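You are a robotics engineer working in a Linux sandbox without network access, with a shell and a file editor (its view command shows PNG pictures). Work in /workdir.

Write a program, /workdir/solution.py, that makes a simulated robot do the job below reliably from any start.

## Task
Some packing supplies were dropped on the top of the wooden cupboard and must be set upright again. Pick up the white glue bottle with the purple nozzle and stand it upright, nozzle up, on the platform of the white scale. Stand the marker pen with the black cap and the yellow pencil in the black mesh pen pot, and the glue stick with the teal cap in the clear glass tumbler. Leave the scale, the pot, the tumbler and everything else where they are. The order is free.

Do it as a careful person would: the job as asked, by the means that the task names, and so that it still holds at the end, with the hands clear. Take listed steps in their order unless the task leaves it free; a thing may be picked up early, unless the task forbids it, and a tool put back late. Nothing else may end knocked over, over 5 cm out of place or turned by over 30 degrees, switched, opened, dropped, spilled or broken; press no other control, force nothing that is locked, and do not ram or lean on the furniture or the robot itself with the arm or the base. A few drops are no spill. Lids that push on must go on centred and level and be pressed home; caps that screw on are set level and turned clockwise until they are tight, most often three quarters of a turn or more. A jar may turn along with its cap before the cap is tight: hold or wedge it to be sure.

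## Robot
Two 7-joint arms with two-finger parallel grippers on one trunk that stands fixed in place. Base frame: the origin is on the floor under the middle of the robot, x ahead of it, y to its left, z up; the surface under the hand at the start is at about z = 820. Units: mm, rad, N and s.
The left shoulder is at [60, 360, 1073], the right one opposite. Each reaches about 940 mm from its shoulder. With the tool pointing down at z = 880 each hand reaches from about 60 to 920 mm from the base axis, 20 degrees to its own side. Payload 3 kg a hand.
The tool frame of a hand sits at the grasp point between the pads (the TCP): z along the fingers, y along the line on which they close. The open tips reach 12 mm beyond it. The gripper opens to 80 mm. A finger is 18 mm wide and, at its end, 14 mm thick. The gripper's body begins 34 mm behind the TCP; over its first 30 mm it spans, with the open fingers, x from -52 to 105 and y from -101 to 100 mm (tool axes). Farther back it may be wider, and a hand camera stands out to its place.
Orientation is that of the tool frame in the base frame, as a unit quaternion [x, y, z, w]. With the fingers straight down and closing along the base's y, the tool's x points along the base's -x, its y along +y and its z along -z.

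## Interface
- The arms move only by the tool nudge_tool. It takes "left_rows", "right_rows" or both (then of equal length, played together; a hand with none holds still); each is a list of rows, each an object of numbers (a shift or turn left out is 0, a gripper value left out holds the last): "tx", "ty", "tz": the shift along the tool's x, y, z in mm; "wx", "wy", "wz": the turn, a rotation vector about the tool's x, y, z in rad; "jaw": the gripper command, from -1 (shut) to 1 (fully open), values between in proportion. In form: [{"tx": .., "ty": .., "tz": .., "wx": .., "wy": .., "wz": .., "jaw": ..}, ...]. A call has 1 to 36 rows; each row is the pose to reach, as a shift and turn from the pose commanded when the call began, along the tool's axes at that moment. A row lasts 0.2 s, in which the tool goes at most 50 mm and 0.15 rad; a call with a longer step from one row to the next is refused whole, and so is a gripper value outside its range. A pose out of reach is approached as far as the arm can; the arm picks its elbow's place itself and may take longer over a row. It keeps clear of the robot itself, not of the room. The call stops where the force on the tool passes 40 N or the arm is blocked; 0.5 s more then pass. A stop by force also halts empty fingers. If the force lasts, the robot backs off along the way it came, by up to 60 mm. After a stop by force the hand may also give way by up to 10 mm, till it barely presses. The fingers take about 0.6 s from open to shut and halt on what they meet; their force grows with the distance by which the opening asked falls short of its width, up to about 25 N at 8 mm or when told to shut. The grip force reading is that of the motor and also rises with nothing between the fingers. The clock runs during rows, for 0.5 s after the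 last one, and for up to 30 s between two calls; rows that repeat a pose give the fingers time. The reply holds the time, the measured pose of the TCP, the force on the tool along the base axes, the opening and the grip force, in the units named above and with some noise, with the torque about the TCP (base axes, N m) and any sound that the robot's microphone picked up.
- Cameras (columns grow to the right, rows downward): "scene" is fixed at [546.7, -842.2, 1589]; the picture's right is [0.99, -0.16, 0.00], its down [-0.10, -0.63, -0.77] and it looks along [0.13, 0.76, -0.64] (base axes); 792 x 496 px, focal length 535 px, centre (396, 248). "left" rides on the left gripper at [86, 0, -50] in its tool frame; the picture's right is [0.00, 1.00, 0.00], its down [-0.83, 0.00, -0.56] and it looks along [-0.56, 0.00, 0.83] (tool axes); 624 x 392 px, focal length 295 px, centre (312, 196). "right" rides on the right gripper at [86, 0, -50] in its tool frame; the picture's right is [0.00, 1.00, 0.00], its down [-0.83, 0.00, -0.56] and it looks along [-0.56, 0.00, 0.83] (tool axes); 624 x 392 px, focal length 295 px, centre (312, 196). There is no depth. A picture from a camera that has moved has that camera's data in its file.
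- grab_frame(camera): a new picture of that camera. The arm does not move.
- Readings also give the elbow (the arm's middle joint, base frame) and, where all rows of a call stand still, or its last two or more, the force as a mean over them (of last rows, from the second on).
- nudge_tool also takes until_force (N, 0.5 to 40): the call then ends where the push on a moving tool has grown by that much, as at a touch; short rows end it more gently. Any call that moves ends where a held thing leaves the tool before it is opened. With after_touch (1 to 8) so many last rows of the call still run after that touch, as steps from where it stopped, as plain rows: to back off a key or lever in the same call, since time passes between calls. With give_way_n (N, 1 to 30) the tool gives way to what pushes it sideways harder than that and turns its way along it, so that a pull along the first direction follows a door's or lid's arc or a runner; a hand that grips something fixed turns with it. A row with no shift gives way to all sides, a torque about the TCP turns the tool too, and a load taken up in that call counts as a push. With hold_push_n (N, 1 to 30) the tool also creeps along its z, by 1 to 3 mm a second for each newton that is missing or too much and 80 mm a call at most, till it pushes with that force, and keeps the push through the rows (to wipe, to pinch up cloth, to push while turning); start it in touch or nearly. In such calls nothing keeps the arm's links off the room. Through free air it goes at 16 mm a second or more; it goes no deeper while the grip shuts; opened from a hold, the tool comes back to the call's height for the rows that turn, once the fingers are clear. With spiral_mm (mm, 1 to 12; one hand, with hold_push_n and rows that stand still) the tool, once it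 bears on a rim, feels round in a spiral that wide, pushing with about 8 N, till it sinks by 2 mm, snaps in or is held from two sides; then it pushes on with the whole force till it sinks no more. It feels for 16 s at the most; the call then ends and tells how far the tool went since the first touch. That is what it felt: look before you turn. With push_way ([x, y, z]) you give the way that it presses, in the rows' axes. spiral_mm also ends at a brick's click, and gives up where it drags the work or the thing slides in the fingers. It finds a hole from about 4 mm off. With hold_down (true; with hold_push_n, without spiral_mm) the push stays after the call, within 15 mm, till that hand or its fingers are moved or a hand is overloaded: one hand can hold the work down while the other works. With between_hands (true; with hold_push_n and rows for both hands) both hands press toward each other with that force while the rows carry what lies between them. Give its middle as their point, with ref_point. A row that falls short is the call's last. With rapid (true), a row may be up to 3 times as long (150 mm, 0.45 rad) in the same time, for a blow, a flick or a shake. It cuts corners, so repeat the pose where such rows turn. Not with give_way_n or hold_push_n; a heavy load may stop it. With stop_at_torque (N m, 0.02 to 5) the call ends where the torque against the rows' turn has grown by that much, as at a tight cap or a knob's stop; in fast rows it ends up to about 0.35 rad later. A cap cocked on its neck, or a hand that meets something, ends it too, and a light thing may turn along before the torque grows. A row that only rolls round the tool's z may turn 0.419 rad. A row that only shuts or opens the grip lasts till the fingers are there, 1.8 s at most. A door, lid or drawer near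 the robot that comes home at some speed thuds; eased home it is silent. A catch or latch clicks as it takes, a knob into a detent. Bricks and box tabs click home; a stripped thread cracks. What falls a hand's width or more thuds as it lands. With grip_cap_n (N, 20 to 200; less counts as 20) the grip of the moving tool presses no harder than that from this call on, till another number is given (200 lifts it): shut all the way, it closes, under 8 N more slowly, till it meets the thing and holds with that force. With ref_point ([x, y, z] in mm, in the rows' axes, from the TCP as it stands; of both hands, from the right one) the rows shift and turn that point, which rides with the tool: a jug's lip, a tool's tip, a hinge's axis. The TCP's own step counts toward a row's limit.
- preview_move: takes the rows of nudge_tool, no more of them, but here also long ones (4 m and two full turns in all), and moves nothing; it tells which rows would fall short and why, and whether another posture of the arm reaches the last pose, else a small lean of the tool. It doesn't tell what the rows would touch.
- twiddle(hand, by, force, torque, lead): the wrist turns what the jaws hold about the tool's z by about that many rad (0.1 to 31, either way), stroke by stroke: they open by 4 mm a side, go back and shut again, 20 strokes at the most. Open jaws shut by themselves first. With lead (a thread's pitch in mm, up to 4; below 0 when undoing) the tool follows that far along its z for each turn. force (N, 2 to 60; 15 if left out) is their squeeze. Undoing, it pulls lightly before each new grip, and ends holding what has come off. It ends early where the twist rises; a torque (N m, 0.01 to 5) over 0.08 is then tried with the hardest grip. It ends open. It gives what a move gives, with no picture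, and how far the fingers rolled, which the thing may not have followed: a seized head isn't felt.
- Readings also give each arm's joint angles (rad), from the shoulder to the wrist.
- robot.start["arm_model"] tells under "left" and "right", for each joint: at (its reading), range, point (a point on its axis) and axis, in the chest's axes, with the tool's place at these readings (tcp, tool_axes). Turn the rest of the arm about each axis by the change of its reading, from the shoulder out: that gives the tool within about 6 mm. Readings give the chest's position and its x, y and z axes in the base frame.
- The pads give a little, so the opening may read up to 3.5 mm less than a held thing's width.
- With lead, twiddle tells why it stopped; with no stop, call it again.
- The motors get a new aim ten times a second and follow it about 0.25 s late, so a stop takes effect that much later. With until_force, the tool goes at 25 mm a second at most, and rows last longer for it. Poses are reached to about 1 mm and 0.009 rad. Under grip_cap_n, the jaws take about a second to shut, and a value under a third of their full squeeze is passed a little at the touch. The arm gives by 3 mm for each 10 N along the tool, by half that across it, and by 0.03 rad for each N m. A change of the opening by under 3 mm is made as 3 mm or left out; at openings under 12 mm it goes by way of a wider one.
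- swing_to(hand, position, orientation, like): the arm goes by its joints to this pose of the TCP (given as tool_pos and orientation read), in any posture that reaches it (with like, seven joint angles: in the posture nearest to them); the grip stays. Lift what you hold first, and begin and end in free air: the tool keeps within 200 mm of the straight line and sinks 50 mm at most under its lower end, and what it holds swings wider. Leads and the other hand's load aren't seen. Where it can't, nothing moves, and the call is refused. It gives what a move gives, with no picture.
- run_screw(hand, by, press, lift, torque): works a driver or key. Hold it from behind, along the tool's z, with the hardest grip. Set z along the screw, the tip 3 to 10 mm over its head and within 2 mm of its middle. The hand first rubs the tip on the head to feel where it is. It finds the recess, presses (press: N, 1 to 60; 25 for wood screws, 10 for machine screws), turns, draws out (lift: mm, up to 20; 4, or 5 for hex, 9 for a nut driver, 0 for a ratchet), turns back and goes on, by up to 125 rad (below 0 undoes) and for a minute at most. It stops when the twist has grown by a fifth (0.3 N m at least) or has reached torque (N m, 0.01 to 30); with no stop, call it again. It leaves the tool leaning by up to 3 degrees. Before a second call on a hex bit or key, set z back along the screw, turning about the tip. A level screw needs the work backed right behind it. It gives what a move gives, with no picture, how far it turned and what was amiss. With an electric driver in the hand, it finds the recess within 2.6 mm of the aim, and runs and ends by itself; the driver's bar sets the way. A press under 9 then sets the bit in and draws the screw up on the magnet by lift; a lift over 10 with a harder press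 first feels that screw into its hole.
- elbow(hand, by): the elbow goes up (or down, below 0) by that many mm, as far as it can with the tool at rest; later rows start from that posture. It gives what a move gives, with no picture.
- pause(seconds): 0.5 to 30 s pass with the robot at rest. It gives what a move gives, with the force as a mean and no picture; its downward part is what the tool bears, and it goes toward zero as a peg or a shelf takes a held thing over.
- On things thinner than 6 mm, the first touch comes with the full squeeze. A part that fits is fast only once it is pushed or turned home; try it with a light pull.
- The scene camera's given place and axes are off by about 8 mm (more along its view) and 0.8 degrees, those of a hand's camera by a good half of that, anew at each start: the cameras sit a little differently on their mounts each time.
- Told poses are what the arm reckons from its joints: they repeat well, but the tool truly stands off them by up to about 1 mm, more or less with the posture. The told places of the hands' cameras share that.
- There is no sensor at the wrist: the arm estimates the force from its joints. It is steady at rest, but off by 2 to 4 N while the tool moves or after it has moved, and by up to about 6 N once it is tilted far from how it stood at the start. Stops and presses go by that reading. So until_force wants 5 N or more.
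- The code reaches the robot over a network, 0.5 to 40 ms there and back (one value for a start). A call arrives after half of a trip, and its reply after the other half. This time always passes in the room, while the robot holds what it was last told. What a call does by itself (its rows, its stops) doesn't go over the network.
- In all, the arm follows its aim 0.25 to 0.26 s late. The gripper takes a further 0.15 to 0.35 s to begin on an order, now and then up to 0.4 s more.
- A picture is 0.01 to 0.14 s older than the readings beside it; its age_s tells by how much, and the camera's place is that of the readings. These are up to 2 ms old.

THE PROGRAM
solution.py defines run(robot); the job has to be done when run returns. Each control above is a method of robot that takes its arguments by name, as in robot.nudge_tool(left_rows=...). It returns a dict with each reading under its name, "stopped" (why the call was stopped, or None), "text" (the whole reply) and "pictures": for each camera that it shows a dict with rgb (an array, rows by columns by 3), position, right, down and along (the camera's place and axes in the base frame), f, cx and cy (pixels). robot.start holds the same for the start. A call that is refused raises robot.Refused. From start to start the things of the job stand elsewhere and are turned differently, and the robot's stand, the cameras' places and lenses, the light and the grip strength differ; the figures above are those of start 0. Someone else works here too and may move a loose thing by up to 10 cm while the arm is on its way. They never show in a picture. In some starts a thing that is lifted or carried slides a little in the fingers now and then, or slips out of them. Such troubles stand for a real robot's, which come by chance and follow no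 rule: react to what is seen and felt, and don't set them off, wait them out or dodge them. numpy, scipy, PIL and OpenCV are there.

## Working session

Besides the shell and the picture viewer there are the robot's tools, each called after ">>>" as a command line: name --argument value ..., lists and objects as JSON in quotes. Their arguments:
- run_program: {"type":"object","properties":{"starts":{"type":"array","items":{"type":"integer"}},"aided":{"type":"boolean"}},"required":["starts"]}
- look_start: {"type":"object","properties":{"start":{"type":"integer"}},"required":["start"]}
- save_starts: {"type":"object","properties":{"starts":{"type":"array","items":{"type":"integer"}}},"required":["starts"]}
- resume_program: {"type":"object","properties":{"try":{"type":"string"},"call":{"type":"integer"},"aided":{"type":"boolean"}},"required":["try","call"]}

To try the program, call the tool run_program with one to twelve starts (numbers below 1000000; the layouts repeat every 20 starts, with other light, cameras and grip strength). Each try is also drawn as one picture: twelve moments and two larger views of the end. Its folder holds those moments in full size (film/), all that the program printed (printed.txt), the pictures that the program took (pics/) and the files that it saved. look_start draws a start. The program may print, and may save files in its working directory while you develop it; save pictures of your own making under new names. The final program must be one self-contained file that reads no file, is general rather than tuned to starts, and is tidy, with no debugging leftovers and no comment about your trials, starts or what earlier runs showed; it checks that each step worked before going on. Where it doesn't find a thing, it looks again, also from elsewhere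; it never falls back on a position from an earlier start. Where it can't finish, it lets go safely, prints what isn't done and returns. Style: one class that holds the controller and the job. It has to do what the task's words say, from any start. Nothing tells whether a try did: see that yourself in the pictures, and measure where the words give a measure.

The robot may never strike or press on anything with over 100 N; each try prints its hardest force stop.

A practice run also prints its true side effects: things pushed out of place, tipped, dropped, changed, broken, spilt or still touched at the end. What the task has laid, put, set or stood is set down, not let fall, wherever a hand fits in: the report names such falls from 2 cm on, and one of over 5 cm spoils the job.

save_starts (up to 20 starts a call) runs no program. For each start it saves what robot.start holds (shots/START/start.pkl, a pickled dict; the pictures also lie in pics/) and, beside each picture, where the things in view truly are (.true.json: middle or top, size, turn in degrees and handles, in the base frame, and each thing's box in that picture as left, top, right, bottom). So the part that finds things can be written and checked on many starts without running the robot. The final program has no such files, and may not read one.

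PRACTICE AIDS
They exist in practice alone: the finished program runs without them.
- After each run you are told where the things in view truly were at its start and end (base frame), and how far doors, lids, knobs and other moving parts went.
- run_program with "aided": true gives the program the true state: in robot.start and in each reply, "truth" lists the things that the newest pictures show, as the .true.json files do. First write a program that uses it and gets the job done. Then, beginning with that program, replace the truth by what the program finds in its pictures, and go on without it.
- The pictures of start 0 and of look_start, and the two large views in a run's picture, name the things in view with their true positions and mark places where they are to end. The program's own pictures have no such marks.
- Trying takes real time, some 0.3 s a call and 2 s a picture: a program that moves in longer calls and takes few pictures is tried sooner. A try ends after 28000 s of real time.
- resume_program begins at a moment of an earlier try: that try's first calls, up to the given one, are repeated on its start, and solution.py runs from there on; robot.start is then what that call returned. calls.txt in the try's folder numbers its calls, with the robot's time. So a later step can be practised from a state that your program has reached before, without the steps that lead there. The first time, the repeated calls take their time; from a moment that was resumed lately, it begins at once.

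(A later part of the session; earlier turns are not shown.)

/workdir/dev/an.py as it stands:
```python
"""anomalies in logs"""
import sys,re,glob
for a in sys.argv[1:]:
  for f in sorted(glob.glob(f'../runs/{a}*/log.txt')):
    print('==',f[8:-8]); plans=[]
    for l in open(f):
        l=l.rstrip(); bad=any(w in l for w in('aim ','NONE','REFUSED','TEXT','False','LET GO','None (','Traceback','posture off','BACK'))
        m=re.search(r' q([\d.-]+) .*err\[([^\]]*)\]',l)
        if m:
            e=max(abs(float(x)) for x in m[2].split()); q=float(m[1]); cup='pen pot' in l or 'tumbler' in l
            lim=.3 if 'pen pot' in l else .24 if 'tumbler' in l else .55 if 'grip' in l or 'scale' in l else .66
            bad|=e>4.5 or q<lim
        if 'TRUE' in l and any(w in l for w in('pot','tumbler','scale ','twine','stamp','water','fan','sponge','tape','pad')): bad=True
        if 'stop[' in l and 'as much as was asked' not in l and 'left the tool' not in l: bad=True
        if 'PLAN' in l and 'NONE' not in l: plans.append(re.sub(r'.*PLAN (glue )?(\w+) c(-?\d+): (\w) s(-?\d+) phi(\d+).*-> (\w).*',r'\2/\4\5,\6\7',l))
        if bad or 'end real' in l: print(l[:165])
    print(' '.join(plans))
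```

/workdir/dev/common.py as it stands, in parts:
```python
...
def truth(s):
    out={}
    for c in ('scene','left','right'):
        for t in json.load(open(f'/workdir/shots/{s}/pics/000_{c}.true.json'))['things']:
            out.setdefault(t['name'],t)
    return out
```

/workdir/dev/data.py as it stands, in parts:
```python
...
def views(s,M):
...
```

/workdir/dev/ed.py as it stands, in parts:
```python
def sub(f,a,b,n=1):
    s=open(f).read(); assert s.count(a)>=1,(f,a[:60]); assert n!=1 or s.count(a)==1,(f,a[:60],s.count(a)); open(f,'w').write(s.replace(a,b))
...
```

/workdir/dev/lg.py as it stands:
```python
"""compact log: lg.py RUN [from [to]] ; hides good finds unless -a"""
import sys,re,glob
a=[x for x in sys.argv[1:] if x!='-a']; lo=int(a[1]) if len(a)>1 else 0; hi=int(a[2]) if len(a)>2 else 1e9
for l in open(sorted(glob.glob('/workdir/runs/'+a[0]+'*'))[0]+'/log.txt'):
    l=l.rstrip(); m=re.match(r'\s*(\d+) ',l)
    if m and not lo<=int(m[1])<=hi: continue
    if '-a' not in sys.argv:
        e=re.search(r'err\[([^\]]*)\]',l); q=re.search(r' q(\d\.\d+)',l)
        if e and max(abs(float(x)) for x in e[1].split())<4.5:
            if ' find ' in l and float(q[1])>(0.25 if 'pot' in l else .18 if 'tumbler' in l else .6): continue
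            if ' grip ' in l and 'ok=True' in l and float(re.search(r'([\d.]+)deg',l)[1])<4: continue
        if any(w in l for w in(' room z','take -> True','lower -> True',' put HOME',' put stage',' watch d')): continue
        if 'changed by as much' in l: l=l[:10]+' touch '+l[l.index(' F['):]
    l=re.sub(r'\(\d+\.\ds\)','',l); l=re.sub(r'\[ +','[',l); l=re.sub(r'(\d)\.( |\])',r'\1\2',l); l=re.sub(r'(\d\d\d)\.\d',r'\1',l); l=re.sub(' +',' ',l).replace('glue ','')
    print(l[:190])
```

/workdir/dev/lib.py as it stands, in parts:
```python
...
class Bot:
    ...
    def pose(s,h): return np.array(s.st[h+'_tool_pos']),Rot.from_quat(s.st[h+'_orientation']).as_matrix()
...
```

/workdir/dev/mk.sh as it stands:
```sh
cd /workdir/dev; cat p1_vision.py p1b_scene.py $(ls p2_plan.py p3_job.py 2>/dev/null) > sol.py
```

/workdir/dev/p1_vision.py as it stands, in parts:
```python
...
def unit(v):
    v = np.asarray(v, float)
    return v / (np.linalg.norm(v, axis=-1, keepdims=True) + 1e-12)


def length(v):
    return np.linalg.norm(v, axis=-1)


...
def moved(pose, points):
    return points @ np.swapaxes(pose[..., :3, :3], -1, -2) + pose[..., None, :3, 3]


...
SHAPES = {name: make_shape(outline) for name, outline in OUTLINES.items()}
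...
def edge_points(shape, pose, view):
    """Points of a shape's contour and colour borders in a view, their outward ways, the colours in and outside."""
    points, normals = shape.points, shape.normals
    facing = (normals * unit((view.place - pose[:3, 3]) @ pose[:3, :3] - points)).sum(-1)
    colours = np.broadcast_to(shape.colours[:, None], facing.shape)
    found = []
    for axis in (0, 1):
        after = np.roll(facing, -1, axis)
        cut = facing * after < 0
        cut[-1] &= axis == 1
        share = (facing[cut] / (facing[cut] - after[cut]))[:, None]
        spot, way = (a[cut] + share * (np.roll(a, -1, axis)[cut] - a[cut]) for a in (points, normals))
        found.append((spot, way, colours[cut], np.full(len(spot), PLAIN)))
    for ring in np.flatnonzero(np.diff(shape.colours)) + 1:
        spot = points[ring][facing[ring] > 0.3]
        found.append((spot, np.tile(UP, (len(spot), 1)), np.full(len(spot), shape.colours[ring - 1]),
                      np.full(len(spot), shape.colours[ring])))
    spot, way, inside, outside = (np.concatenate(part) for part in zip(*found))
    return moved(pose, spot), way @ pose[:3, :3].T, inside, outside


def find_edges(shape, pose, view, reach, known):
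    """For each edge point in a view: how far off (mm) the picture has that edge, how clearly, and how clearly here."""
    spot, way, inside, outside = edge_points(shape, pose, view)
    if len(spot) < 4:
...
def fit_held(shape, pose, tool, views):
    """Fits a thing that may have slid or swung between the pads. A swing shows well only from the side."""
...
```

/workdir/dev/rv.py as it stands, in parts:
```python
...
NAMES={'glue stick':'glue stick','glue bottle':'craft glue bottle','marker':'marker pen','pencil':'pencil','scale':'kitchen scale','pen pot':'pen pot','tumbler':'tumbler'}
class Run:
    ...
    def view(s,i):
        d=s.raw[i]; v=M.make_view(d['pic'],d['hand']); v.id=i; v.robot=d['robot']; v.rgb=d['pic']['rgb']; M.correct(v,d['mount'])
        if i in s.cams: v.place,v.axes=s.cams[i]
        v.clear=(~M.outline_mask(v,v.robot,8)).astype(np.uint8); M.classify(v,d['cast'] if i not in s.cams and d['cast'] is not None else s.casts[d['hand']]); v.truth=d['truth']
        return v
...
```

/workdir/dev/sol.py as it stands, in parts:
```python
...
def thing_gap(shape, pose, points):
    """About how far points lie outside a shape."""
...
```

```bash
cd /workdir/dev
cp sol.py bak/sol_015.py; python an.py 015 2>&1 | cut -c1-220 | head -150
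```

```text
== 015_start60
110  205s  find tumbler v[35] q0.17 [ 771.  -338.8  820.1] t0 err[-8.  19.2] tt0 (0.2s)
146  271s    REFUSED swing_to it found no way there; nothing moved {'hand': 'right', 'position': [712.850386440043, 249.03530320714333, 1049.6140015182189], 'like': 
152  278s  find scale v[46] q0.51 [698.5 247.5 820.1] t0 err[ 2.5 -2.5] tt0 (0.2s)
179  326s  find glue bottle v[54] q0.64 [ 672.6 -176.7  907.6] t0 err[ 1.6 -0.7 -0.4] tt3 (1.4s)
250  456s  grip v[71, 72] ok=True q0.54 moved[-0.9  0.6 -0.6] 1.2deg tilt7 err[ 0.  -0.1 -0.8] tt83 w19.6 (1.2s)
250  456s  find pen pot v[71] q0.10 [ 851.  -246.2  820.1] t0 err[-1.  -1.2] tt0 (0.2s)
282  518s  find pen pot v[79] q0.24 [ 852.2 -246.2  820.1] t0 err[ 0.2 -1.2] tt0 (0.1s)
288  529s  find pen pot v[81] q0.24 [ 852.2 -246.2  820.1] t0 err[ 0.2 -1.2] tt0 (0.1s)
293  534s  find pencil v[83, 84] q0.62 [ 866.8 -252.2  888.5] t32 err[-5.2 -7.2 -8.5] tt59 (1.7s)
314  570s end real 1590s cpu 171 rss 286
stick/l22,30s stick/l22,30s stick/r40,30H bottle/r54,90H bottle/r54,90H bottle/r0,45H marker/l40,77s marker/r46,57H pencil/r55,77H
== 015_start63
150  284s  grip v[43, 44] ok=True q0.32 moved[0. 0. 0.] 0.0deg tilt0 err[-0.8  2.1 12. ] tt3 w62.7 (0.8s)
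155  291s  grip v[45, 46] ok=True q0.30 moved[0. 0. 0.] 0.0deg tilt0 err[-0.1  1.3 11.9] tt3 w62.7 (2.2s)
155  291s  lower -> False dz11.5
161  296s  grip v[47, 48] ok=True q0.32 moved[0. 0. 0.] 0.0deg tilt0 err[-0.3  1.5 11.9] tt3 w62.7 (0.5s)
166  302s  grip v[49, 50] ok=True q0.30 moved[0. 0. 0.] 0.0deg tilt0 err[-0.4  1.2 12. ] tt3 w62.7 (0.6s)
166  302s  lower -> False dz11.6
172  307s  grip v[51, 52] ok=True q0.31 moved[0. 0. 0.] 0.0deg tilt0 err[-0.2  1.5 11.8] tt3 w62.7 (0.7s)
177  313s  grip v[53, 54] ok=True q0.35 moved[0. 0. 0.] 0.0deg tilt0 err[-0.6  1.5  9.2] tt0 w62.7 (1.4s)
192  344s  find marker v[58] q0.48 [742.4 474.  829.5] t90 err[ 5.4  2.  -0.5] tt108 (0.6s)
198  350s  take -> False w43.7 F[0.3, 0.8, 0.5]
253  461s  find pen pot v[73] q0.28 [ 862.2 -149.2  820.9] t0 err[0.2 3.8] tt0 (0.2s)
258  467s  find marker v[75, 76] q0.81 [ 867.5 -145.   892.6] t30 err[-2.5 -5.   2.6] tt95 (1.2s)
311  564s end real 1538s cpu 164 rss 284
stick/l22,30s stick/r40,45H bottle/r-10,65s bottle/l-10,77H marker/l40,105s marker/l32,77s marker/r46,65H pencil/r55,45H
== 015_start65
 59  112s  grip v[19, 20] ok=True q0.54 moved[1.1 0.1 0.3] 0.4deg tilt0 err[ 1.4 -0.3  1.8] tt1 w23.8 (0.6s)
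 65  121s  grip v[21, 22] ok=True q0.54 moved[ 0.2 -0.6  1.5] 0.5deg tilt1 err[ 1.2 -1.4  3.1] tt1 w23.8 (1.1s)
163  304s  take -> False w42.8 F[-1.6, 1.4, 0.9]
245  460s  find pen pot v[68] q0.29 [ 836.8 -348.   820.9] t0 err[ 0.8 -2. ] tt0 (0.1s)
251  470s  find pen pot v[70] q0.29 [ 835.5 -348.   820.9] t0 err[-0.5 -2. ] tt0 (0.1s)
278  513s end real 1400s cpu 158 rss 286
stick/l22,45s stick/r40,30H bottle/r-30,77H bottle/r-30,77H marker/l8,90s marker/l8,90s marker/r46,65H pencil/r38,65H
== 015_start68
 99  186s BACK OFF RuntimeError: the right hand did not get there: stopped in row 8 (right hand): the held thing left the tool; the commanded pose is now the measure
119  226s    REFUSED swing_to it found no way there; nothing moved {'hand': 'right', 'position': [704.5321176286101, 106.71805152182148, 1124.2219582086486], 'like':
181  344s BACK OFF RuntimeError: the marker slipped out of the fingers
238  446s  find pen pot v[64] q0.18 [ 834.8 -223.8  821.1] t0 err[-5.2  4.2] tt0 (0.1s)
244  458s  find pen pot v[66] q0.16 [ 834.8 -225.   821.1] t0 err[-5.2  3. ] tt0 (0.1s)
270  508s  find pen pot v[72] q0.23 [ 839.8 -226.2  821.1] t0 err[-0.2  1.8] tt0 (0.1s)
276  519s  find pen pot v[74] q0.17 [ 839.8 -226.2  821.1] t0 err[-0.2  1.8] tt0 (0.1s)
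309  569s end real 1545s cpu 179 rss 283
stick/l40,45H bottle/r-60,105s bottle/r-60,105s bottle/r-50,105s bottle/l-10,77H marker/l8,77s marker/l8,77s marker/r46,65H pencil/r55,65H
== 015_start69
 55  106s    REFUSED swing_to it found no way there; nothing moved {'hand': 'left', 'position': [776.9347559891335, 338.891578649194, 1085.9578922188168], 'like': [-
 92  166s  find tumbler v[27] q0.22 [ 959.8 -273.   821.3] t0 err[-1.2 -2. ] tt0 (0.2s)
185  344s  find pen pot v[52] q0.22 [ 764.8 -165.5  821.3] t0 err[-0.2 -1.5] tt0 (0.1s)
191  356s  find pen pot v[54] q0.17 [ 763.5 -168.   821.3] t0 err[-1.5 -4. ] tt0 (0.1s)
217  406s  find pen pot v[60] q0.25 [ 764.8 -165.5  821.3] t0 err[-0.2 -1.5] tt0 (0.1s)
223  416s  find pen pot v[62] q0.19 [ 764.8 -166.8  821.3] t0 err[-0.2 -2.8] tt0 (0.1s)
250  460s end real 1333s cpu 144 rss 288
stick/l40,45s stick/r40,45H bottle/r-20,105s bottle/l-20,77H marker/l46,65H pencil/l38,65H
== 015_start70
120  226s  find tumbler v[35, 36] q0.19 [ 717.2 -311.8  819.8] t0 err[-0.8  3.2] tt0 (0.1s)
126  238s  find tumbler v[38] q0.12 [ 717.2 -314.2  819.8] t0 err[-0.8  0.8] tt0 (0.1s)
141  270s  find marker v[42] q0.48 [713.9 537.  828.4] t90 err[-1.1  2.  -1.6] tt72 (0.6s)
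147  275s  take -> False w42.8 F[2.7, -0.1, -1.8]
202  390s  find pen pot v[58] q0.17 [ 751.  -174.2  819.8] t0 err[-1.  -1.2] tt0 (0.1s)
228  438s  find pen pot v[64] q0.28 [ 753.5 -173.   819.8] t0 err[1.5 0. ] tt0 (0.2s)
234  449s  find pen pot v[66] q0.23 [ 753.5 -174.2  819.8] t0 err[ 1.5 -1.2] tt0 (0.1s)
261  494s end real 1375s cpu 162 rss 283
bottle/r54,57H stick/l22,15s stick/r40,30H marker/l-12,90s marker/l8,105s marker/l46,65H pencil/l38,65H
== 015_start71
 49   97s  find glue bottle v[18] q0.64 [ 720.7 -292.4  896.9] t44 err[ 0.7 -0.4  1.9] tt44 (0.9s)
 81  158s  find glue bottle v[26] q0.63 [648.2 179.5 907.7] t0 err[-0.8 -0.5 -0.3] tt0 (2.0s)
 96  184s  grip v[29, 30] ok=True q0.50 moved[ 0. -0.  0.] 0.0deg tilt0 err[ 0.3 -1.1  3.1] tt1 w62.4 (1.1s)
 96  184s  find scale v[30] q0.63 [698.  344.5 820.2] t0 err[ 2.  -5.5] tt0 (0.7s)
182  343s  find pen pot v[51] q0.19 [ 836.8 -229.2  820.2] t0 err[-1.2 -3.2] tt0 (0.1s)
188  354s  find pen pot v[53] q0.17 [ 836.8 -225.5  820.2] t0 err[-1.2  0.5] tt0 (0.1s)
214  404s  find pen pot v[59] q0.26 [ 838.  -226.8  820.2] t0 err[ 0.  -0.8] tt0 (0.1s)
220  415s  find pen pot v[61] q0.16 [ 839.2 -226.8  820.2] t0 err[ 1.2 -0.8] tt0 (0.1s)
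247  461s end real 1297s cpu 141 rss 288
bottle/r0,45s bottle/l0,45H stick/l40,30H marker/l-35,90s marker/r46,57H pencil/r38,65H
== 015_start72
119  220s  grip v[35, 36] ok=True q0.53 moved[-0.6  0.5 -0.1] 0.7deg tilt1 err[-0.3 -1.2 -0.5] tt0 w24.6 (0.6s)
125  232s  find tumbler v[38] q0.14 [ 727.2 -363.8  820.7] t0 err[ 0.2 -2.8] tt0 (0.1s)
180  332s  find pen pot v[51] q0.16 [ 866.  -191.2  820.7] t0 err[ 1.  -4.2] tt0 (0.1s)
186  344s  find pen pot v[53] q0.18 [ 863.5 -187.5  820.7] t0 err[-1.5 -0.5] tt0 (0.1s)
211  393s  find pen pot v[59] q0.21 [ 863.5 -188.8  820.7] t0 err[-1.5 -1.8] tt0 (0.1s)
217  404s  find pen pot v[61, 62] q0.20 [ 862.2 -187.5  820.7] t0 err[-2.8 -0.5] tt0 (0.1s)
247  453s end real 1257s cpu 138 rss 288
bottle/r54,45H stick/l22,15s stick/r33,0H marker/l8,90s marker/r46,65H pencil/r38,57H
== 015_start73
 94  175s  find tumbler v[30] q0.11 [ 767.2 -404.2  820.2] t0 err[ 0.2 -2.2] tt0 (0.1s)
148  281s  grip v[43, 44] ok=True q0.52 moved[-1.   0.7  1.8] 1.2deg tilt1 err[-0.5  0.2 -1.4] tt1 w62.6 (1.4s)
154  289s  grip v[45, 46] ok=True q0.53 moved[ 0.3  0.6 -2.7] 0.5deg tilt0 err[-0.7  1.4  0.7] tt1 w62.2 (0.9s)
194  362s    TEXT heard: thud
194  362s    swing posture off 0.45
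194  362s BACK OFF RuntimeError: the marker slipped out of the fingers
299  549s  find pen pot v[81] q0.23 [ 938.5 -334.2  820.2] t0 err[-1.5 -2.2] tt0 (0.1s)
305  560s  find pen pot v[83] q0.27 [ 937.2 -334.2  820.2] t0 err[-2.8 -2.2] tt0 (0.1s)
331  600s end real 1641s cpu 176 rss 288
stick/l22,30s stick/r33,0H bottle/r-30,105s bottle/l-10,77H marker/r56,45H marker/r56,45H marker/l56,65s marker/l56,65s marker/r46,65H pencil/r72,77H
== 015_start74
 40   51s  find glue stick v17 q0.57 [963.5 371.8 870.4] t0 err[-2.5 -2.2  2.4] tt0 (49.6s)
 89  165s  grip v[27, 28] ok=True q0.54 moved[-0.2  0.1 -1.2] 0.1deg tilt0 err[-1.1 -0.2  0.8] tt0 w24.4 (0.6s)
 95  176s  grip v[29, 30] ok=True q0.44 moved[-0.2 -0.5 -0.2] 0.0deg tilt0 err[-0.4 -0.3  0.1] tt0 w24.4 (1.4s)
 95  176s  find tumbler v[30] q0.19 [ 789.2 -322.2  821.9] t0 err[ 0.2 -1.2] tt0 (0.2s)
109  206s  find glue bottle v[34] q0.48 [ 679.5 -380.8  854.9] t90 err[14.5 -4.8 13.9] tt90 (1.8s)
118  214s  take -> False w80.0 F[-0.7, 0.0, 1.4]
197  376s  find pen pot v[56] q0.25 [ 819.2 -192.2  821.9] t0 err[-0.8 -0.2] tt0 (0.1s)
203  387s  find pen pot v[58] q0.21 [ 819.2 -191.   821.9] t0 err[-0.8  1. ] tt0 (0.1s)
222  426s BACK OFF RuntimeError: the pencil slipped out of the fingers
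251  481s  find pen pot v[68] q0.26 [ 819.2 -192.2  821.9] t0 err[-0.8 -0.2] tt0 (0.1s)
257  492s  grip v[70, 71] ok=True q0.86 moved[-1.2 -1.1  2.6] 0.1deg tilt8 err[-2.  -0.2  4.6] tt83 w5.6 (0.1s)
257  492s  find pen pot v[70] q0.25 [ 819.2 -192.2  821.9] t0 err[-0.8 -0.2] tt0 (0.1s)
284  535s end real 1458s cpu 165 rss 288
stick/l40,45s stick/r33,0H bottle/r-30,105s bottle/r-30,77H marker/l8,90s marker/r46,57H pencil/r55,57H pencil/r38,65H
== 015_start75
 59  109s  grip v[19, 20] ok=True q0.44 moved[-0.9  1.6 -1.6] 0.8deg tilt1 err[ 1.4  0.4 -1. ] tt0 w24.8 (0.6s)
 65  118s  grip v[21, 22] ok=True q0.50 moved[-0.7  0.4  1. ] 0.2deg tilt0 err[0.3 1.5 0.3] tt1 w24.8 (0.7s)
 94  177s  grip v[29, 30] ok=True q0.43 moved[-0.3 -0.8  0.3] 1.9deg tilt2 err[-0.4 -0.4 -0.5] tt1 w24.5 (0.6s)
 94  177s  find tumbler v[30] q0.18 [ 776.8 -417.2  820.5] t0 err[-0.2 -0.2] tt0 (0.1s)
246  472s  find pen pot v[67] q0.28 [ 941.8 -396.   820.5] t0 err[2.8 1. ] tt0 (0.1s)
252  483s  find pen pot v[69] q0.26 [ 944.2 -397.2  820.5] t0 err[ 5.2 -0.2] tt0 (0.2s)
257  488s  find pencil v[71, 72] q0.91 [ 950.9 -414.7  893.6] t37 err[ 4.9 -1.7 -1.4] tt55 (0.7s)
287  532s end real 1486s cpu 156 rss 289
stick/l22,30s stick/r33,0H bottle/r-30,105s bottle/r-20,77H marker/l8,90s marker/r46,65H pencil/r55,57H
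== 015_start76
 42   52s  find glue stick v17 q0.59 [962.6 286.7 869.1] t0 err[-2.4 -1.3  1.1] tt0 (35.4s)
 42   52s PLAN glue stick c4: NONE (16.5s)
 54   93s   aim left failed [962.6 286.7 869.1]
 54   93s PLAN glue stick c4: NONE (2.0s)
 69  110s PLAN glue stick c4: NONE (2.6s)
 78  129s  find glue stick v[27] q0.57 [961.9 286.6 869.1] t0 err[-3.1 -1.4  1.1] tt0 (0.4s)
118  200s  grip v[36, 37] ok=True q0.43 moved[-0.  -0.1 -0.2] 0.0deg tilt0 err[-0.2 -0.3 -0.5] tt0 w24.8 (0.6s)
124  212s  grip v[38, 39] ok=True q0.43 moved[-0.8 -0.3  0.8] 0.2deg tilt0 err[-1.6 -0.2 -0.3] tt0 w24.8 (2.9s)
124  212s  find tumbler v[39] q0.15 [ 637.2 -583.   820.6] t0 err[ 10.2 -41. ] tt0 (0.3s)
256  454s  find pen pot v[73] q0.29 [ 779.8 -475.5  820.6] t0 err[-0.2 -0.5] tt0 (0.2s)
262  466s  find pen pot v[75] q0.25 [ 779.8 -475.5  820.6] t0 err[-0.2 -0.5] tt0 (0.2s)
290  519s  find pen pot v[81] q0.24 [ 779.8 -475.5  820.6] t0 err[-0.2 -0.5] tt0 (0.1s)
296  530s  find pen pot v[83] q0.20 [ 779.8 -475.5  820.6] t0 err[-0.2 -0.5] tt0 (0.1s)
326  576s end real 1500s cpu 172 rss 286
stick/l40,45s stick/r33,0H bottle/r-50,90s bottle/r-50,90s bottle/r-20,77H marker/l-35,105s marker/r46,57H pencil/r55,65H
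```

View /workdir/runs/015_start68/film.png

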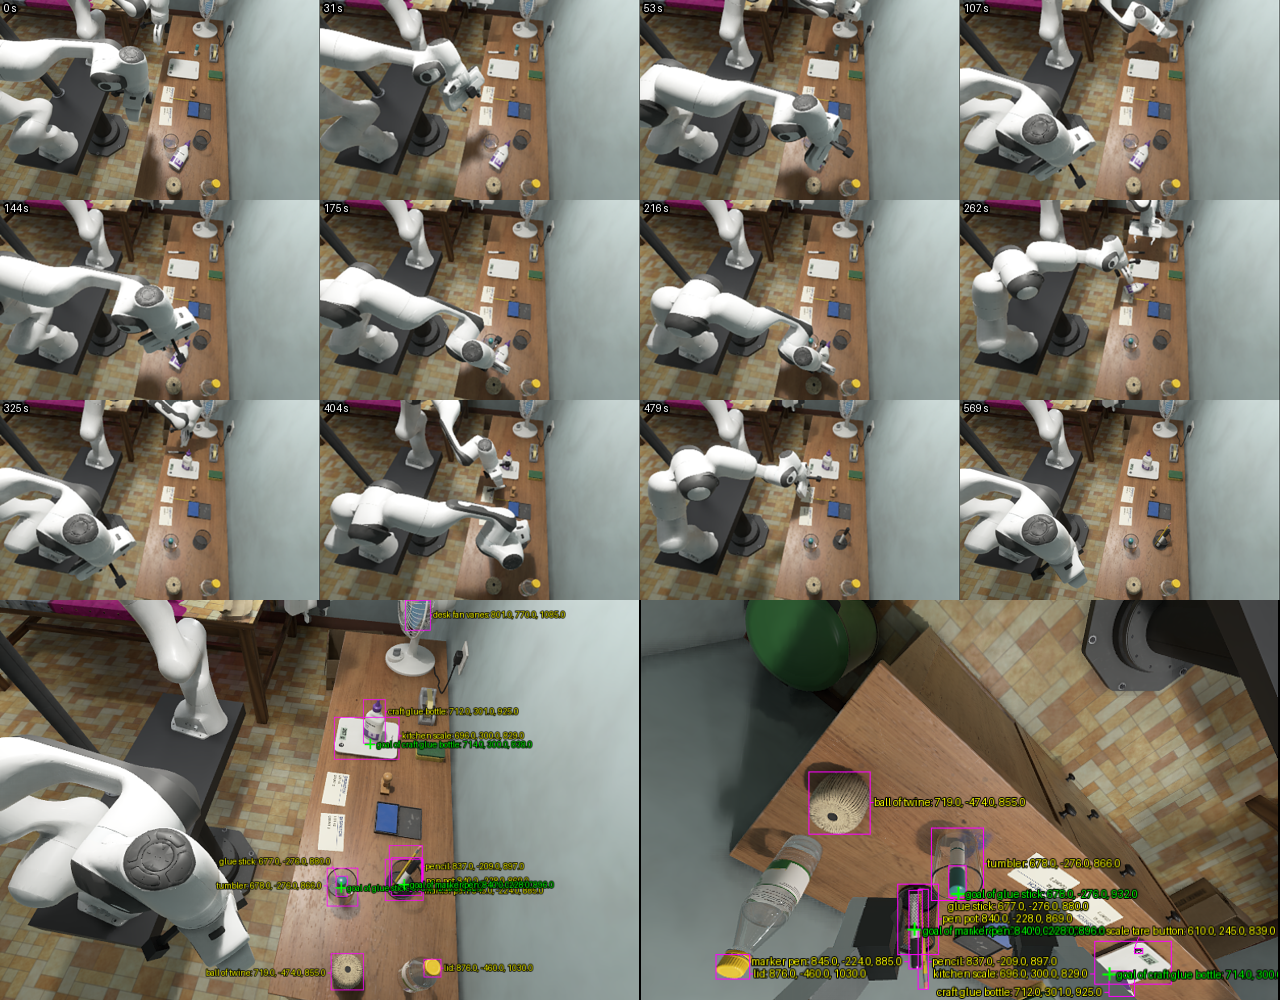

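```bash
cd /workdir/dev; python lg.py 015_start63 120 185 -a | cut -c1-200; python rv.py 015_start63 43,44,45,46; cat rv.py t11.py
```

```text
122 233s stop[nudge_tool] hand): the force on the tool changed by as much as was asked; the commanded pose now lies on the row's line, as far along as the tool got F[-0.3, -1.2, -2.6] z848
125 234s grip v[37, 38] ok=True q0.67 moved[-0.1 0.1 -0.2] 0.0deg tilt90 err[0.2 2.8 -0 ] tt91 w62.9 
125 234s lower -> True dz0.3
130 240s find bottle v[39, 40] q0.86 [725 -60.3 841] t90 err[0 1.7 -0.1] tt90 
130 240s PLAN bottle c4: l s-10 phi77 w66/80 g0.8 [t13 camv c2.8] @[725 -60.3 841] -> HOME l s-10 phi77 w66/80 g0.8 [t77 cam^ c7.8] @[814 352 926] 
136 256s find bottle v[41] q0.96 [726 -62 841] t90 err[1.7 0 -0.1] tt90 
140 263s find bottle v[42] q0.92 [727 -61.5 841] t90 err[2 0.5 -0.1] tt90 
143 267s TRUE craft bottle moved [2 -1 0] to [727, -63.0, 842] tilt 90
144 269s INHAND [8.7 -0.5 -1.2] w62.9 g25.0 z976
144 275s take -> True w62.9 F[-0.4, 1.0, -3.5]
144 275s put HOME l s-10 phi77 w66/80 g0.8 [t77 cam^ c4.7] @[814 352 926] 
145 275s INHAND [4.8 0.6 -1.4] w62.9 g24.9 z1036
146 277s INHAND [-1.7 0.8 -0.8] w62.7 g24.6 z984
147 283s watch d469 el43 side0.36 
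150 284s grip v[43, 44] ok=True q0.32 moved[0 0 0] 0.0deg tilt0 err[-0.8 2.1 12 ] tt3 w62.7 
150 284s put HOME l s-10 phi77 w66/80 g0.8 [t77 cam^ c4.3] @[814 352 926] 
152 290s stop[nudge_tool] hand): the force on the tool changed by as much as was asked; the commanded pose now lies on the row's line, as far along as the tool got F[1.9, 2.2, -0.2] z927
155 291s grip v[45, 46] ok=True q0.30 moved[0 0 0] 0.0deg tilt0 err[-0.1 1.3 11.9] tt3 w62.7 
155 291s lower -> False dz11.5
156 293s put HOME l s-10 phi77 w66/80 g0.8 [t77 cam^ c4.3] @[814 352 926] 
158 295s watch d469 el43 side0.36 
161 296s grip v[47, 48] ok=True q0.32 moved[0 0 0] 0.0deg tilt0 err[-0.3 1.5 11.9] tt3 w62.7 
161 296s put HOME l s-10 phi77 w66/80 g0.8 [t77 cam^ c4.3] @[814 352 926] 
163 301s stop[nudge_tool] hand): the force on the tool changed by as much as was asked; the commanded pose now lies on the row's line, as far along as the tool got F[-1.1, 3.0, 0.4] z927
166 302s grip v[49, 50] ok=True q0.30 moved[0 0 0] 0.0deg tilt0 err[-0.4 1.2 12 ] tt3 w62.7 
166 302s lower -> False dz11.6
167 304s put HOME l s-10 phi77 w66/80 g0.8 [t77 cam^ c4.3] @[814 352 926] 
169 306s watch d469 el43 side0.36 
172 307s grip v[51, 52] ok=True q0.31 moved[0 0 0] 0.0deg tilt0 err[-0.2 1.5 11.8] tt3 w62.7 
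172 307s put HOME l s-10 phi77 w66/80 g0.8 [t77 cam^ c4.3] @[814 352 926] 
174 312s stop[nudge_tool] hand): the force on the tool changed by as much as was asked; the commanded pose now lies on the row's line, as far along as the tool got F[0.8, 1.7, 1.0] z925
177 313s grip v[53, 54] ok=True q0.35 moved[0 0 0] 0.0deg tilt0 err[-0.6 1.5 9.2] tt0 w62.7 
177 313s lower -> True dz8.8
182 319s find bottle v[55, 56] q0.76 [814 351 926] t0 err[-0.2 0.8 1.4] tt0 
182 319s PLAN marker c4: l s40 phi105 w17/43 g0.4 [t15 cam^ c3.3] @[699 512 829] -> stage l s40 phi105 w17/43 g0.4 [t15 cam^ c18.5] @[766 180 829] 
"""load a run's records: R=load('007_start1'); R.view(id) ; draw overlays"""
import pickle,sys,glob,numpy as np,cv2,sol as M
from lib import sheet
from scipy.spatial.transform import Rotation as Rot
np.set_printoptions(precision=1,suppress=True,linewidth=200)
NAMES={'glue stick':'glue stick','glue bottle':'craft glue bottle','marker':'marker pen','pencil':'pencil','scale':'kitchen scale','pen pot':'pen pot','tumbler':'tumbler'}
class Run:
    def __init__(s,name):
        d=sorted(glob.glob('/workdir/runs/'+name+'*'))[0]; f=open(d+'/views.pkl','rb'); s.recs=[]; s.raw={}
        while True:
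            try: r=pickle.load(f)
            except EOFError: break
            if r[0]=='view': s.raw[r[1]]=r[2]
            else: s.recs.append(r)
        c=[r for r in s.recs if r[0]=='clutter']
        s.cams=c[-1][2]['cams'] if c else {}; s.casts=c[-1][2]['casts'] if c else None; s.cl=c
    def view(s,i):
        d=s.raw[i]; v=M.make_view(d['pic'],d['hand']); v.id=i; v.robot=d['robot']; v.rgb=d['pic']['rgb']; M.correct(v,d['mount'])
        if i in s.cams: v.place,v.axes=s.cams[i]
        v.clear=(~M.outline_mask(v,v.robot,8)).astype(np.uint8); M.classify(v,d['cast'] if i not in s.cams and d['cast'] is not None else s.casts[d['hand']]); v.truth=d['truth']
        return v
    def world(s,rec):
        w=rec[2]['world']; w.caution=getattr(w,'caution',4.); c=[r for r in s.cl if r[1]<=rec[1]][-1][2]
        held=np.unpackbits(c['held'])[:np.prod(c['shape'])].reshape(c['shape'])>0
        w.clutter=M.distances(held)-np.maximum(M.distances(~held)-7,0); w.failed=getattr(w,'failed',[]); return w
    def finds(s,name=None): return [r for r in s.recs if r[0]=='find' and name in(None,r[2]['name'])]
def draw(v,items,zoom=1,crop=None):
    im=v.rgb.copy(); im[v.clear==0]=im[v.clear==0]*0.6+np.array([60,0,0]); im=cv2.resize(im,None,fx=zoom,fy=zoom,interpolation=cv2.INTER_CUBIC)
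    for name,P,col in items:
        pts=M.edge_points(M.SHAPES[name],P,v)[0] if name in M.SHAPES else M.solid(name,P)
        for p in M.project(v,pts):
            if np.abs(p).max()<3000: cv2.circle(im,tuple(np.rint((p+.5)*zoom-.5).astype(int)),1,col,-1)
    return im
if __name__=='__main__':
    R=Run(sys.argv[1]); ids=[int(a) for a in sys.argv[2].split(',')]; ims=[]
    for i in ids:
        v=R.view(i); it=[(r[2]['name'],r[2]['result'][0],(0,255,0)) for r in R.finds() if i in r[2]['ids'] and len(r[2]['ids'])<5]
        it+=[(r[2]['held'].name,r[2]['tool']@np.linalg.inv(r[2]['held'].grasp.pose),(255,255,0)) for r in R.recs if r[0]=='grip' and i in r[2]['ids']]
        ims.append(draw(v,it))
    sheet(ims,'a',2 if len(ims)<5 else 3,1.0 if len(ims)<5 else .85,ids)
"""replay the in-hand fits"""
from rv import *
import time
E=[]
for run in sys.argv[1:]:
  R=Run(run)
  for r in R.recs:
    if r[0]!='grip': continue
    d=r[2]; h=d['held']; V=[R.view(i) for i in d['ids']]; t=V[-1].truth.get(NAMES[h.name]); P0=d['tool']@np.linalg.inv(h.grasp.pose)
    P,q=M.fit_held(M.SHAPES[h.name],P0,d['tool'],V); e0=P0[:3,3]-t['centre']; e=P[:3,3]-t['centre']; a=np.degrees(np.arccos(min(1,P[:3,2]@P0[:3,2])))
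    E.append((np.linalg.norm(e0),np.linalg.norm(e),q))
    if E[-1][1]>4 or q<.5 or a>4: print(run[4:],r[1],h.name[-6:],d['ids'],f'e0 {e0} -> {e} q{q:.2f} {a:.0f}deg')
E=np.array(E); print(len(E),np.median(E,0))
```

View /workdir/view/a.png

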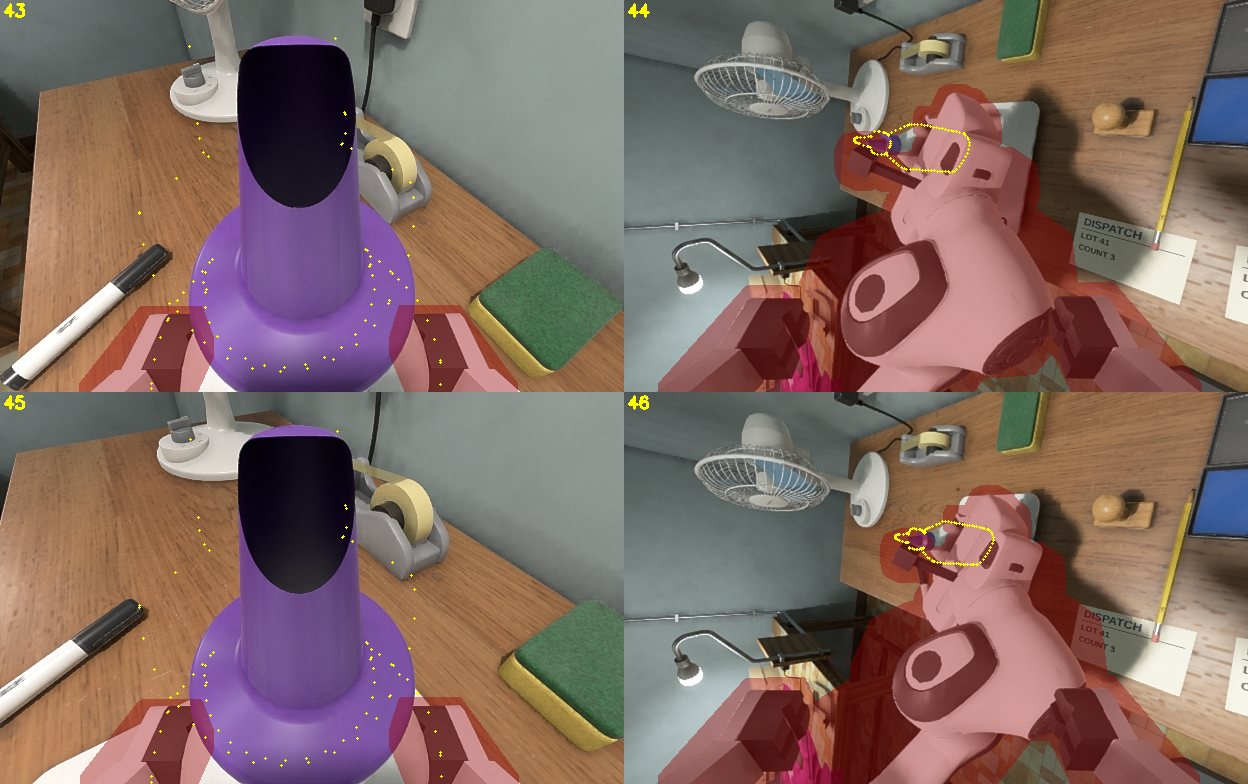

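```bash
cd /workdir/dev; cat ed.py t10.py; grep -n "pencil" /workdir/runs/014_start55/log.txt | cut -c1-190 | tail -32; time timeout 550 python t11.py 015_start63 015_start73 015_start71 015_start60 015_start74 015_start68
```

```text
def sub(f,a,b,n=1):
    s=open(f).read(); assert s.count(a)>=1,(f,a[:60]); assert n!=1 or s.count(a)==1,(f,a[:60],s.count(a)); open(f,'w').write(s.replace(a,b))
def between(f,a,b,new):
    s=open(f).read(); i=s.index(a); j=s.index(b,i+1) if b else len(s); open(f,'w').write(s[:i]+new+s[j:])
"""replay the finds of a run with the present code: t10.py RUN [name]"""
from rv import *
import time
R=Run(sys.argv[1]); C={}
for r in R.finds():
    d=r[2]; n=d['name']
    if n not in M.SHAPES or len(d['ids'])>6 or (len(sys.argv)>2 and sys.argv[2] not in n): continue
    V=[R.view(i) for i in d['ids']]; t=V[-1].truth.get(NAMES[n]); W=d['world']
    if d['held']: V=[M.hiding(v,[M.solid(*d['held'])]) for v in V]
    if len(sys.argv)>3: W.poses.pop(n,None)
    P,q=M.find(W,n,V,d['x'],d['y']); P0,q0=d['result']
    print(r[1],n[-6:],d['ids'],'known' if n in W.poses else '', f'was q{q0:.2f} t{M.tilt_of(P0[:3,2]):.0f} e{np.linalg.norm(P0[:3,3]-t["centre"]):.0f} | now q{q:.2f} t{M.tilt_of(P[:3,2]):.0f} e{np.linalg.norm(P[:3,3]-t["centre"]):.0f} true t{t["tilt"]} deep{int(M.shows_depth(V,P[:3,3]))}')
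9: 41   58s  find pencil v17 q0.81 [ 719.  -109.   824.5] t90 err[2.  1.  0.5] tt1 (27.1s)
131:315  584s PLAN pencil c4: r s55 phi65 w8/34 g1.0 [t25 cam^ c3.8] @[ 719.  -109.   824.5] -> HOME r s55 phi65 w8/34 g1.0 [t57 camv c14.0] @[ 933.5 -416.9  908.9] (2.4s)
132:320  598s  find pencil v[91] q1.06 [ 717.6 -109.2  824.5] t90 err[-0.4  0.8  0.5] tt1 (0.6s)
133:324  604s  find pencil v[92] q1.09 [ 717.  -109.2  824.5] t90 err[-1.   0.8  0.5] tt1 (0.5s)
137:330  616s BACK OFF RuntimeError: the pencil slipped out of the fingers
138:339  628s  find pencil v[93, 94] q0.90 [705.6 -93.4 824.5] t90 err[1.6 1.6 0.5] tt36 (1.0s)
139:339  628s PLAN pencil c4: r s55 phi65 w8/34 g1.0 [t25 cam^ c3.3] @[705.6 -93.4 824.5] -> HOME r s55 phi65 w8/34 g1.0 [t57 camv c14.5] @[ 933.5 -416.9  908.9] (1.7s)
140:344  638s  find pencil v[95] q1.03 [704.2 -94.2 824.5] t90 err[0.2 0.8 0.5] tt36 (0.6s)
141:348  644s  find pencil v[96] q1.07 [703.7 -94.3 824.5] t90 err[-0.3  0.7  0.5] tt36 (0.5s)
143:353  651s    TRUE pencil moved [0. 0. 1.] to [704.0, -95.0, 825.0] tilt 24
150:355  662s BACK OFF RuntimeError: the pencil slipped out of the fingers
151:356  662s    TRUE pencil moved [ 0.  0. -2.] to [770.0, -153.0, 839.0] tilt 171
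152:361  667s  find pencil v[97, 98] q0.85 [ 770.5 -151.6  837.3] t90 err[ 0.5  1.4 -1.7] tt171 (1.1s)
153:361  667s PLAN pencil c4: r s72 phi57 w7/33 g2.9 [t36 cam^ c4.6] @[ 770.5 -151.6  837.3] -> HOME r s72 phi57 w7/33 g2.9 [t49 camv c15.0] @[ 933.5 -416.9  908.9] (2.2s)
154:365  675s  find pencil v[99] q1.07 [ 771.2 -155.   824.5] t90 err[  1.2  -2.  -14.5] tt171 (0.6s)
155:371  680s  find pencil v[100, 101] q1.08 [ 770.1 -152.2  836.8] t91 err[ 0.1  0.8 -2.2] tt171 (1.2s)
157:371  680s PLAN pencil c4: r s72 phi57 w7/33 g2.9 [t37 cam^ c4.5] @[ 770.1 -152.2  836.8] -> HOME r s72 phi57 w7/33 g2.9 [t49 camv c15.0] @[ 933.5 -416.9  908.9] (2.0s)
158:375  686s  find pencil v[102] q1.06 [ 771.4 -155.2  824.5] t90 err[  1.4  -2.2 -14.5] tt171 (0.5s)
159:381  691s  find pencil v[103, 104] q1.08 [ 770.1 -152.1  836.8] t91 err[ 0.1  0.9 -2.2] tt171 (1.1s)
161:381  691s PLAN pencil c4: r s72 phi65 w7/33 g2.9 [t26 camv c5.0] @[ 770.1 -152.1  836.8] -> HOME r s72 phi65 w7/33 g2.9 [t57 cam^ c15.3] @[ 933.5 -416.9  908.9] (2.1s)
162:385  701s  find pencil v[105] q0.94 [ 771.6 -152.4  838.9] t90 err[ 1.6  0.6 -0.1] tt171 (0.6s)
163:389  707s  find pencil v[106] q0.59 [ 771.7 -151.8  837.9] t89 err[ 1.7  1.2 -1.1] tt171 (0.5s)
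175:406  740s    TRUE pencil moved [ 16.   4. -14.] to [948.0, -412.0, 895.0] tilt 124
176:410  746s  find pencil v[111, 112] q0.92 [ 948.2 -411.8  896.1] t34 err[0.2 0.2 1.1] tt124 (1.2s)
184:430  780s  find pencil v[117, 118] q1.02 [ 948.1 -411.1  895. ] t35 err[ 0.1  0.9 -0. ] tt124 (1.1s)
start63 150 bottle [43, 44] e0 [-0.8  2.1 12. ] -> [-0.3  2.  12.2] q0.32 0deg
start63 155 bottle [45, 46] e0 [-0.1  1.3 11.9] -> [ 0.3  1.2 12.1] q0.30 0deg
start63 161 bottle [47, 48] e0 [-0.3  1.5 11.9] -> [ 0.1  1.4 12. ] q0.32 0deg
start63 166 bottle [49, 50] e0 [-0.4  1.2 12. ] -> [0.5 1.2 9.7] q0.29 1deg
start63 172 bottle [51, 52] e0 [-0.2  1.5 11.8] -> [-0.7 -0.1  3.7] q0.32 1deg
start63 177 bottle [53, 54] e0 [-0.6  1.5  9.2] -> [0.5 2.  4.8] q0.39 1deg
start63 285 pencil [81, 82] e0 [2.1 2.2 1. ] -> [2.4 3.1 3.2] q0.87 2deg
start60 152 bottle [45, 46] e0 [-7.1 -9.3 -1.4] -> [ 1.  -1.8  1.5] q0.54 17deg
start74 95  stick [29, 30] e0 [-0.3  0.2  0.3] -> [-0.4 -0.3  0.1] q0.44 0deg
start74 257 pencil [70, 71] e0 [-0.8  0.9  2. ] -> [-2.  -0.2  4.6] q0.84 0deg
83 [2.4 2.2 0.7]
real	0m47.780s
user	0m46.696s
sys	0m0.573s
```

```bash
cd /workdir/dev; cat > t19.py <<'E'
"""compare in-hand fits and finds of the bottle, old (bak/sol_015) against present code: t19.py RUNPREFIXES"""
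from rv import *
import importlib.util,os
sp=importlib.util.spec_from_file_location('old','bak/sol_015.py'); O=importlib.util.module_from_spec(sp); sp.loader.exec_module(O)
E=[]
runs=sorted(os.path.basename(p) for a in sys.argv[2:] for p in glob.glob('/workdir/runs/'+a+'*') if os.path.exists(p+'/views.pkl'))
for run in runs:
  try: R=Run(run)
  except Exception as e: continue
  for r in R.recs:
    if r[0]!='grip' or sys.argv[1] not in r[2]['held'].name: continue
    d=r[2]; h=d['held']; V=[R.view(i) for i in d['ids']]; t=V[-1].truth.get(NAMES[h.name]); P0=d['tool']@np.linalg.inv(h.grasp.pose)
    row=[np.linalg.norm(P0[:3,3]-t['centre'])]
    for m in (O,M):
        P,q=m.fit_held(m.SHAPES[h.name],P0,d['tool'],V); row+=[np.linalg.norm(P[:3,3]-t['centre']),q]
    E.append(row)
    if max(row[1],row[3])>4 or min(row[2],row[4])<.5: print(run[4:],r[1],d['ids'],'e0 %.1f old %.1f q%.2f new %.1f q%.2f'%tuple(row),flush=True)
E=np.array(E); print(len(E),np.round(np.mean(E,0),2).tolist())
E
python - <<'E'
from ed import *
sub('p1_vision.py','''    points, normals = shape.points, shape.normals
    facing = (normals * unit((view.place - pose[:3, 3]) @ pose[:3, :3] - points)).sum(-1)
''','''    points, normals, eye = shape.points, shape.normals, (view.place - pose[:3, 3]) @ pose[:3, :3]
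    facing = (normals * unit(eye - points)).sum(-1)
''')
sub('p1_vision.py','''    spot, way, inside, outside = (np.concatenate(part) for part in zip(*found))
    return moved(pose, spot), way @ pose[:3, :3].T, inside, outside
''','''    spot, way, inside, outside = (np.concatenate(part) for part in zip(*found))
    if not shape.round:
        sights = spot + np.arange(8, 100, 8)[:, None, None] * unit(eye - spot)
        keep = (thing_gap(shape, np.eye(4), sights).min(0) > -1) & (length(eye - spot) > 35)
        spot, way, inside, outside = (a[keep] for a in (spot, way, inside, outside))
    return moved(pose, spot), way @ pose[:3, :3].T, inside, outside
''')
E
sh mk.sh; (timeout 560 python t19.py bottle 015 > o1.txt 2>&1 &); timeout 560 python t19.py bottle 011 012 014; sleep 3; cat o1.txt
```

```text
start46 154 [44, 45] e0 1.4 old 1.8 q0.46 new 3.6 q0.62
start46 160 [46, 47] e0 3.0 old 3.1 q0.44 new 3.3 q0.53
61 [2.51, 1.73, 0.71, 1.78, 0.74]
start63 150 [43, 44] e0 12.2 old 12.4 q0.32 new 2.8 q0.62
start63 155 [45, 46] e0 12.0 old 12.1 q0.30 new 5.6 q0.52
start63 161 [47, 48] e0 12.0 old 12.1 q0.32 new 2.6 q0.64
start63 166 [49, 50] e0 12.1 old 9.8 q0.29 new 5.3 q0.52
start63 172 [51, 52] e0 11.9 old 3.7 q0.32 new 5.3 q0.62
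start63 177 [53, 54] e0 9.3 old 5.2 q0.39 new 3.8 q0.47
start73 148 [43, 44] e0 3.3 old 1.5 q0.50 new 4.4 q0.53
45 [3.9, 2.97, 0.65, 2.48, 0.71]
```

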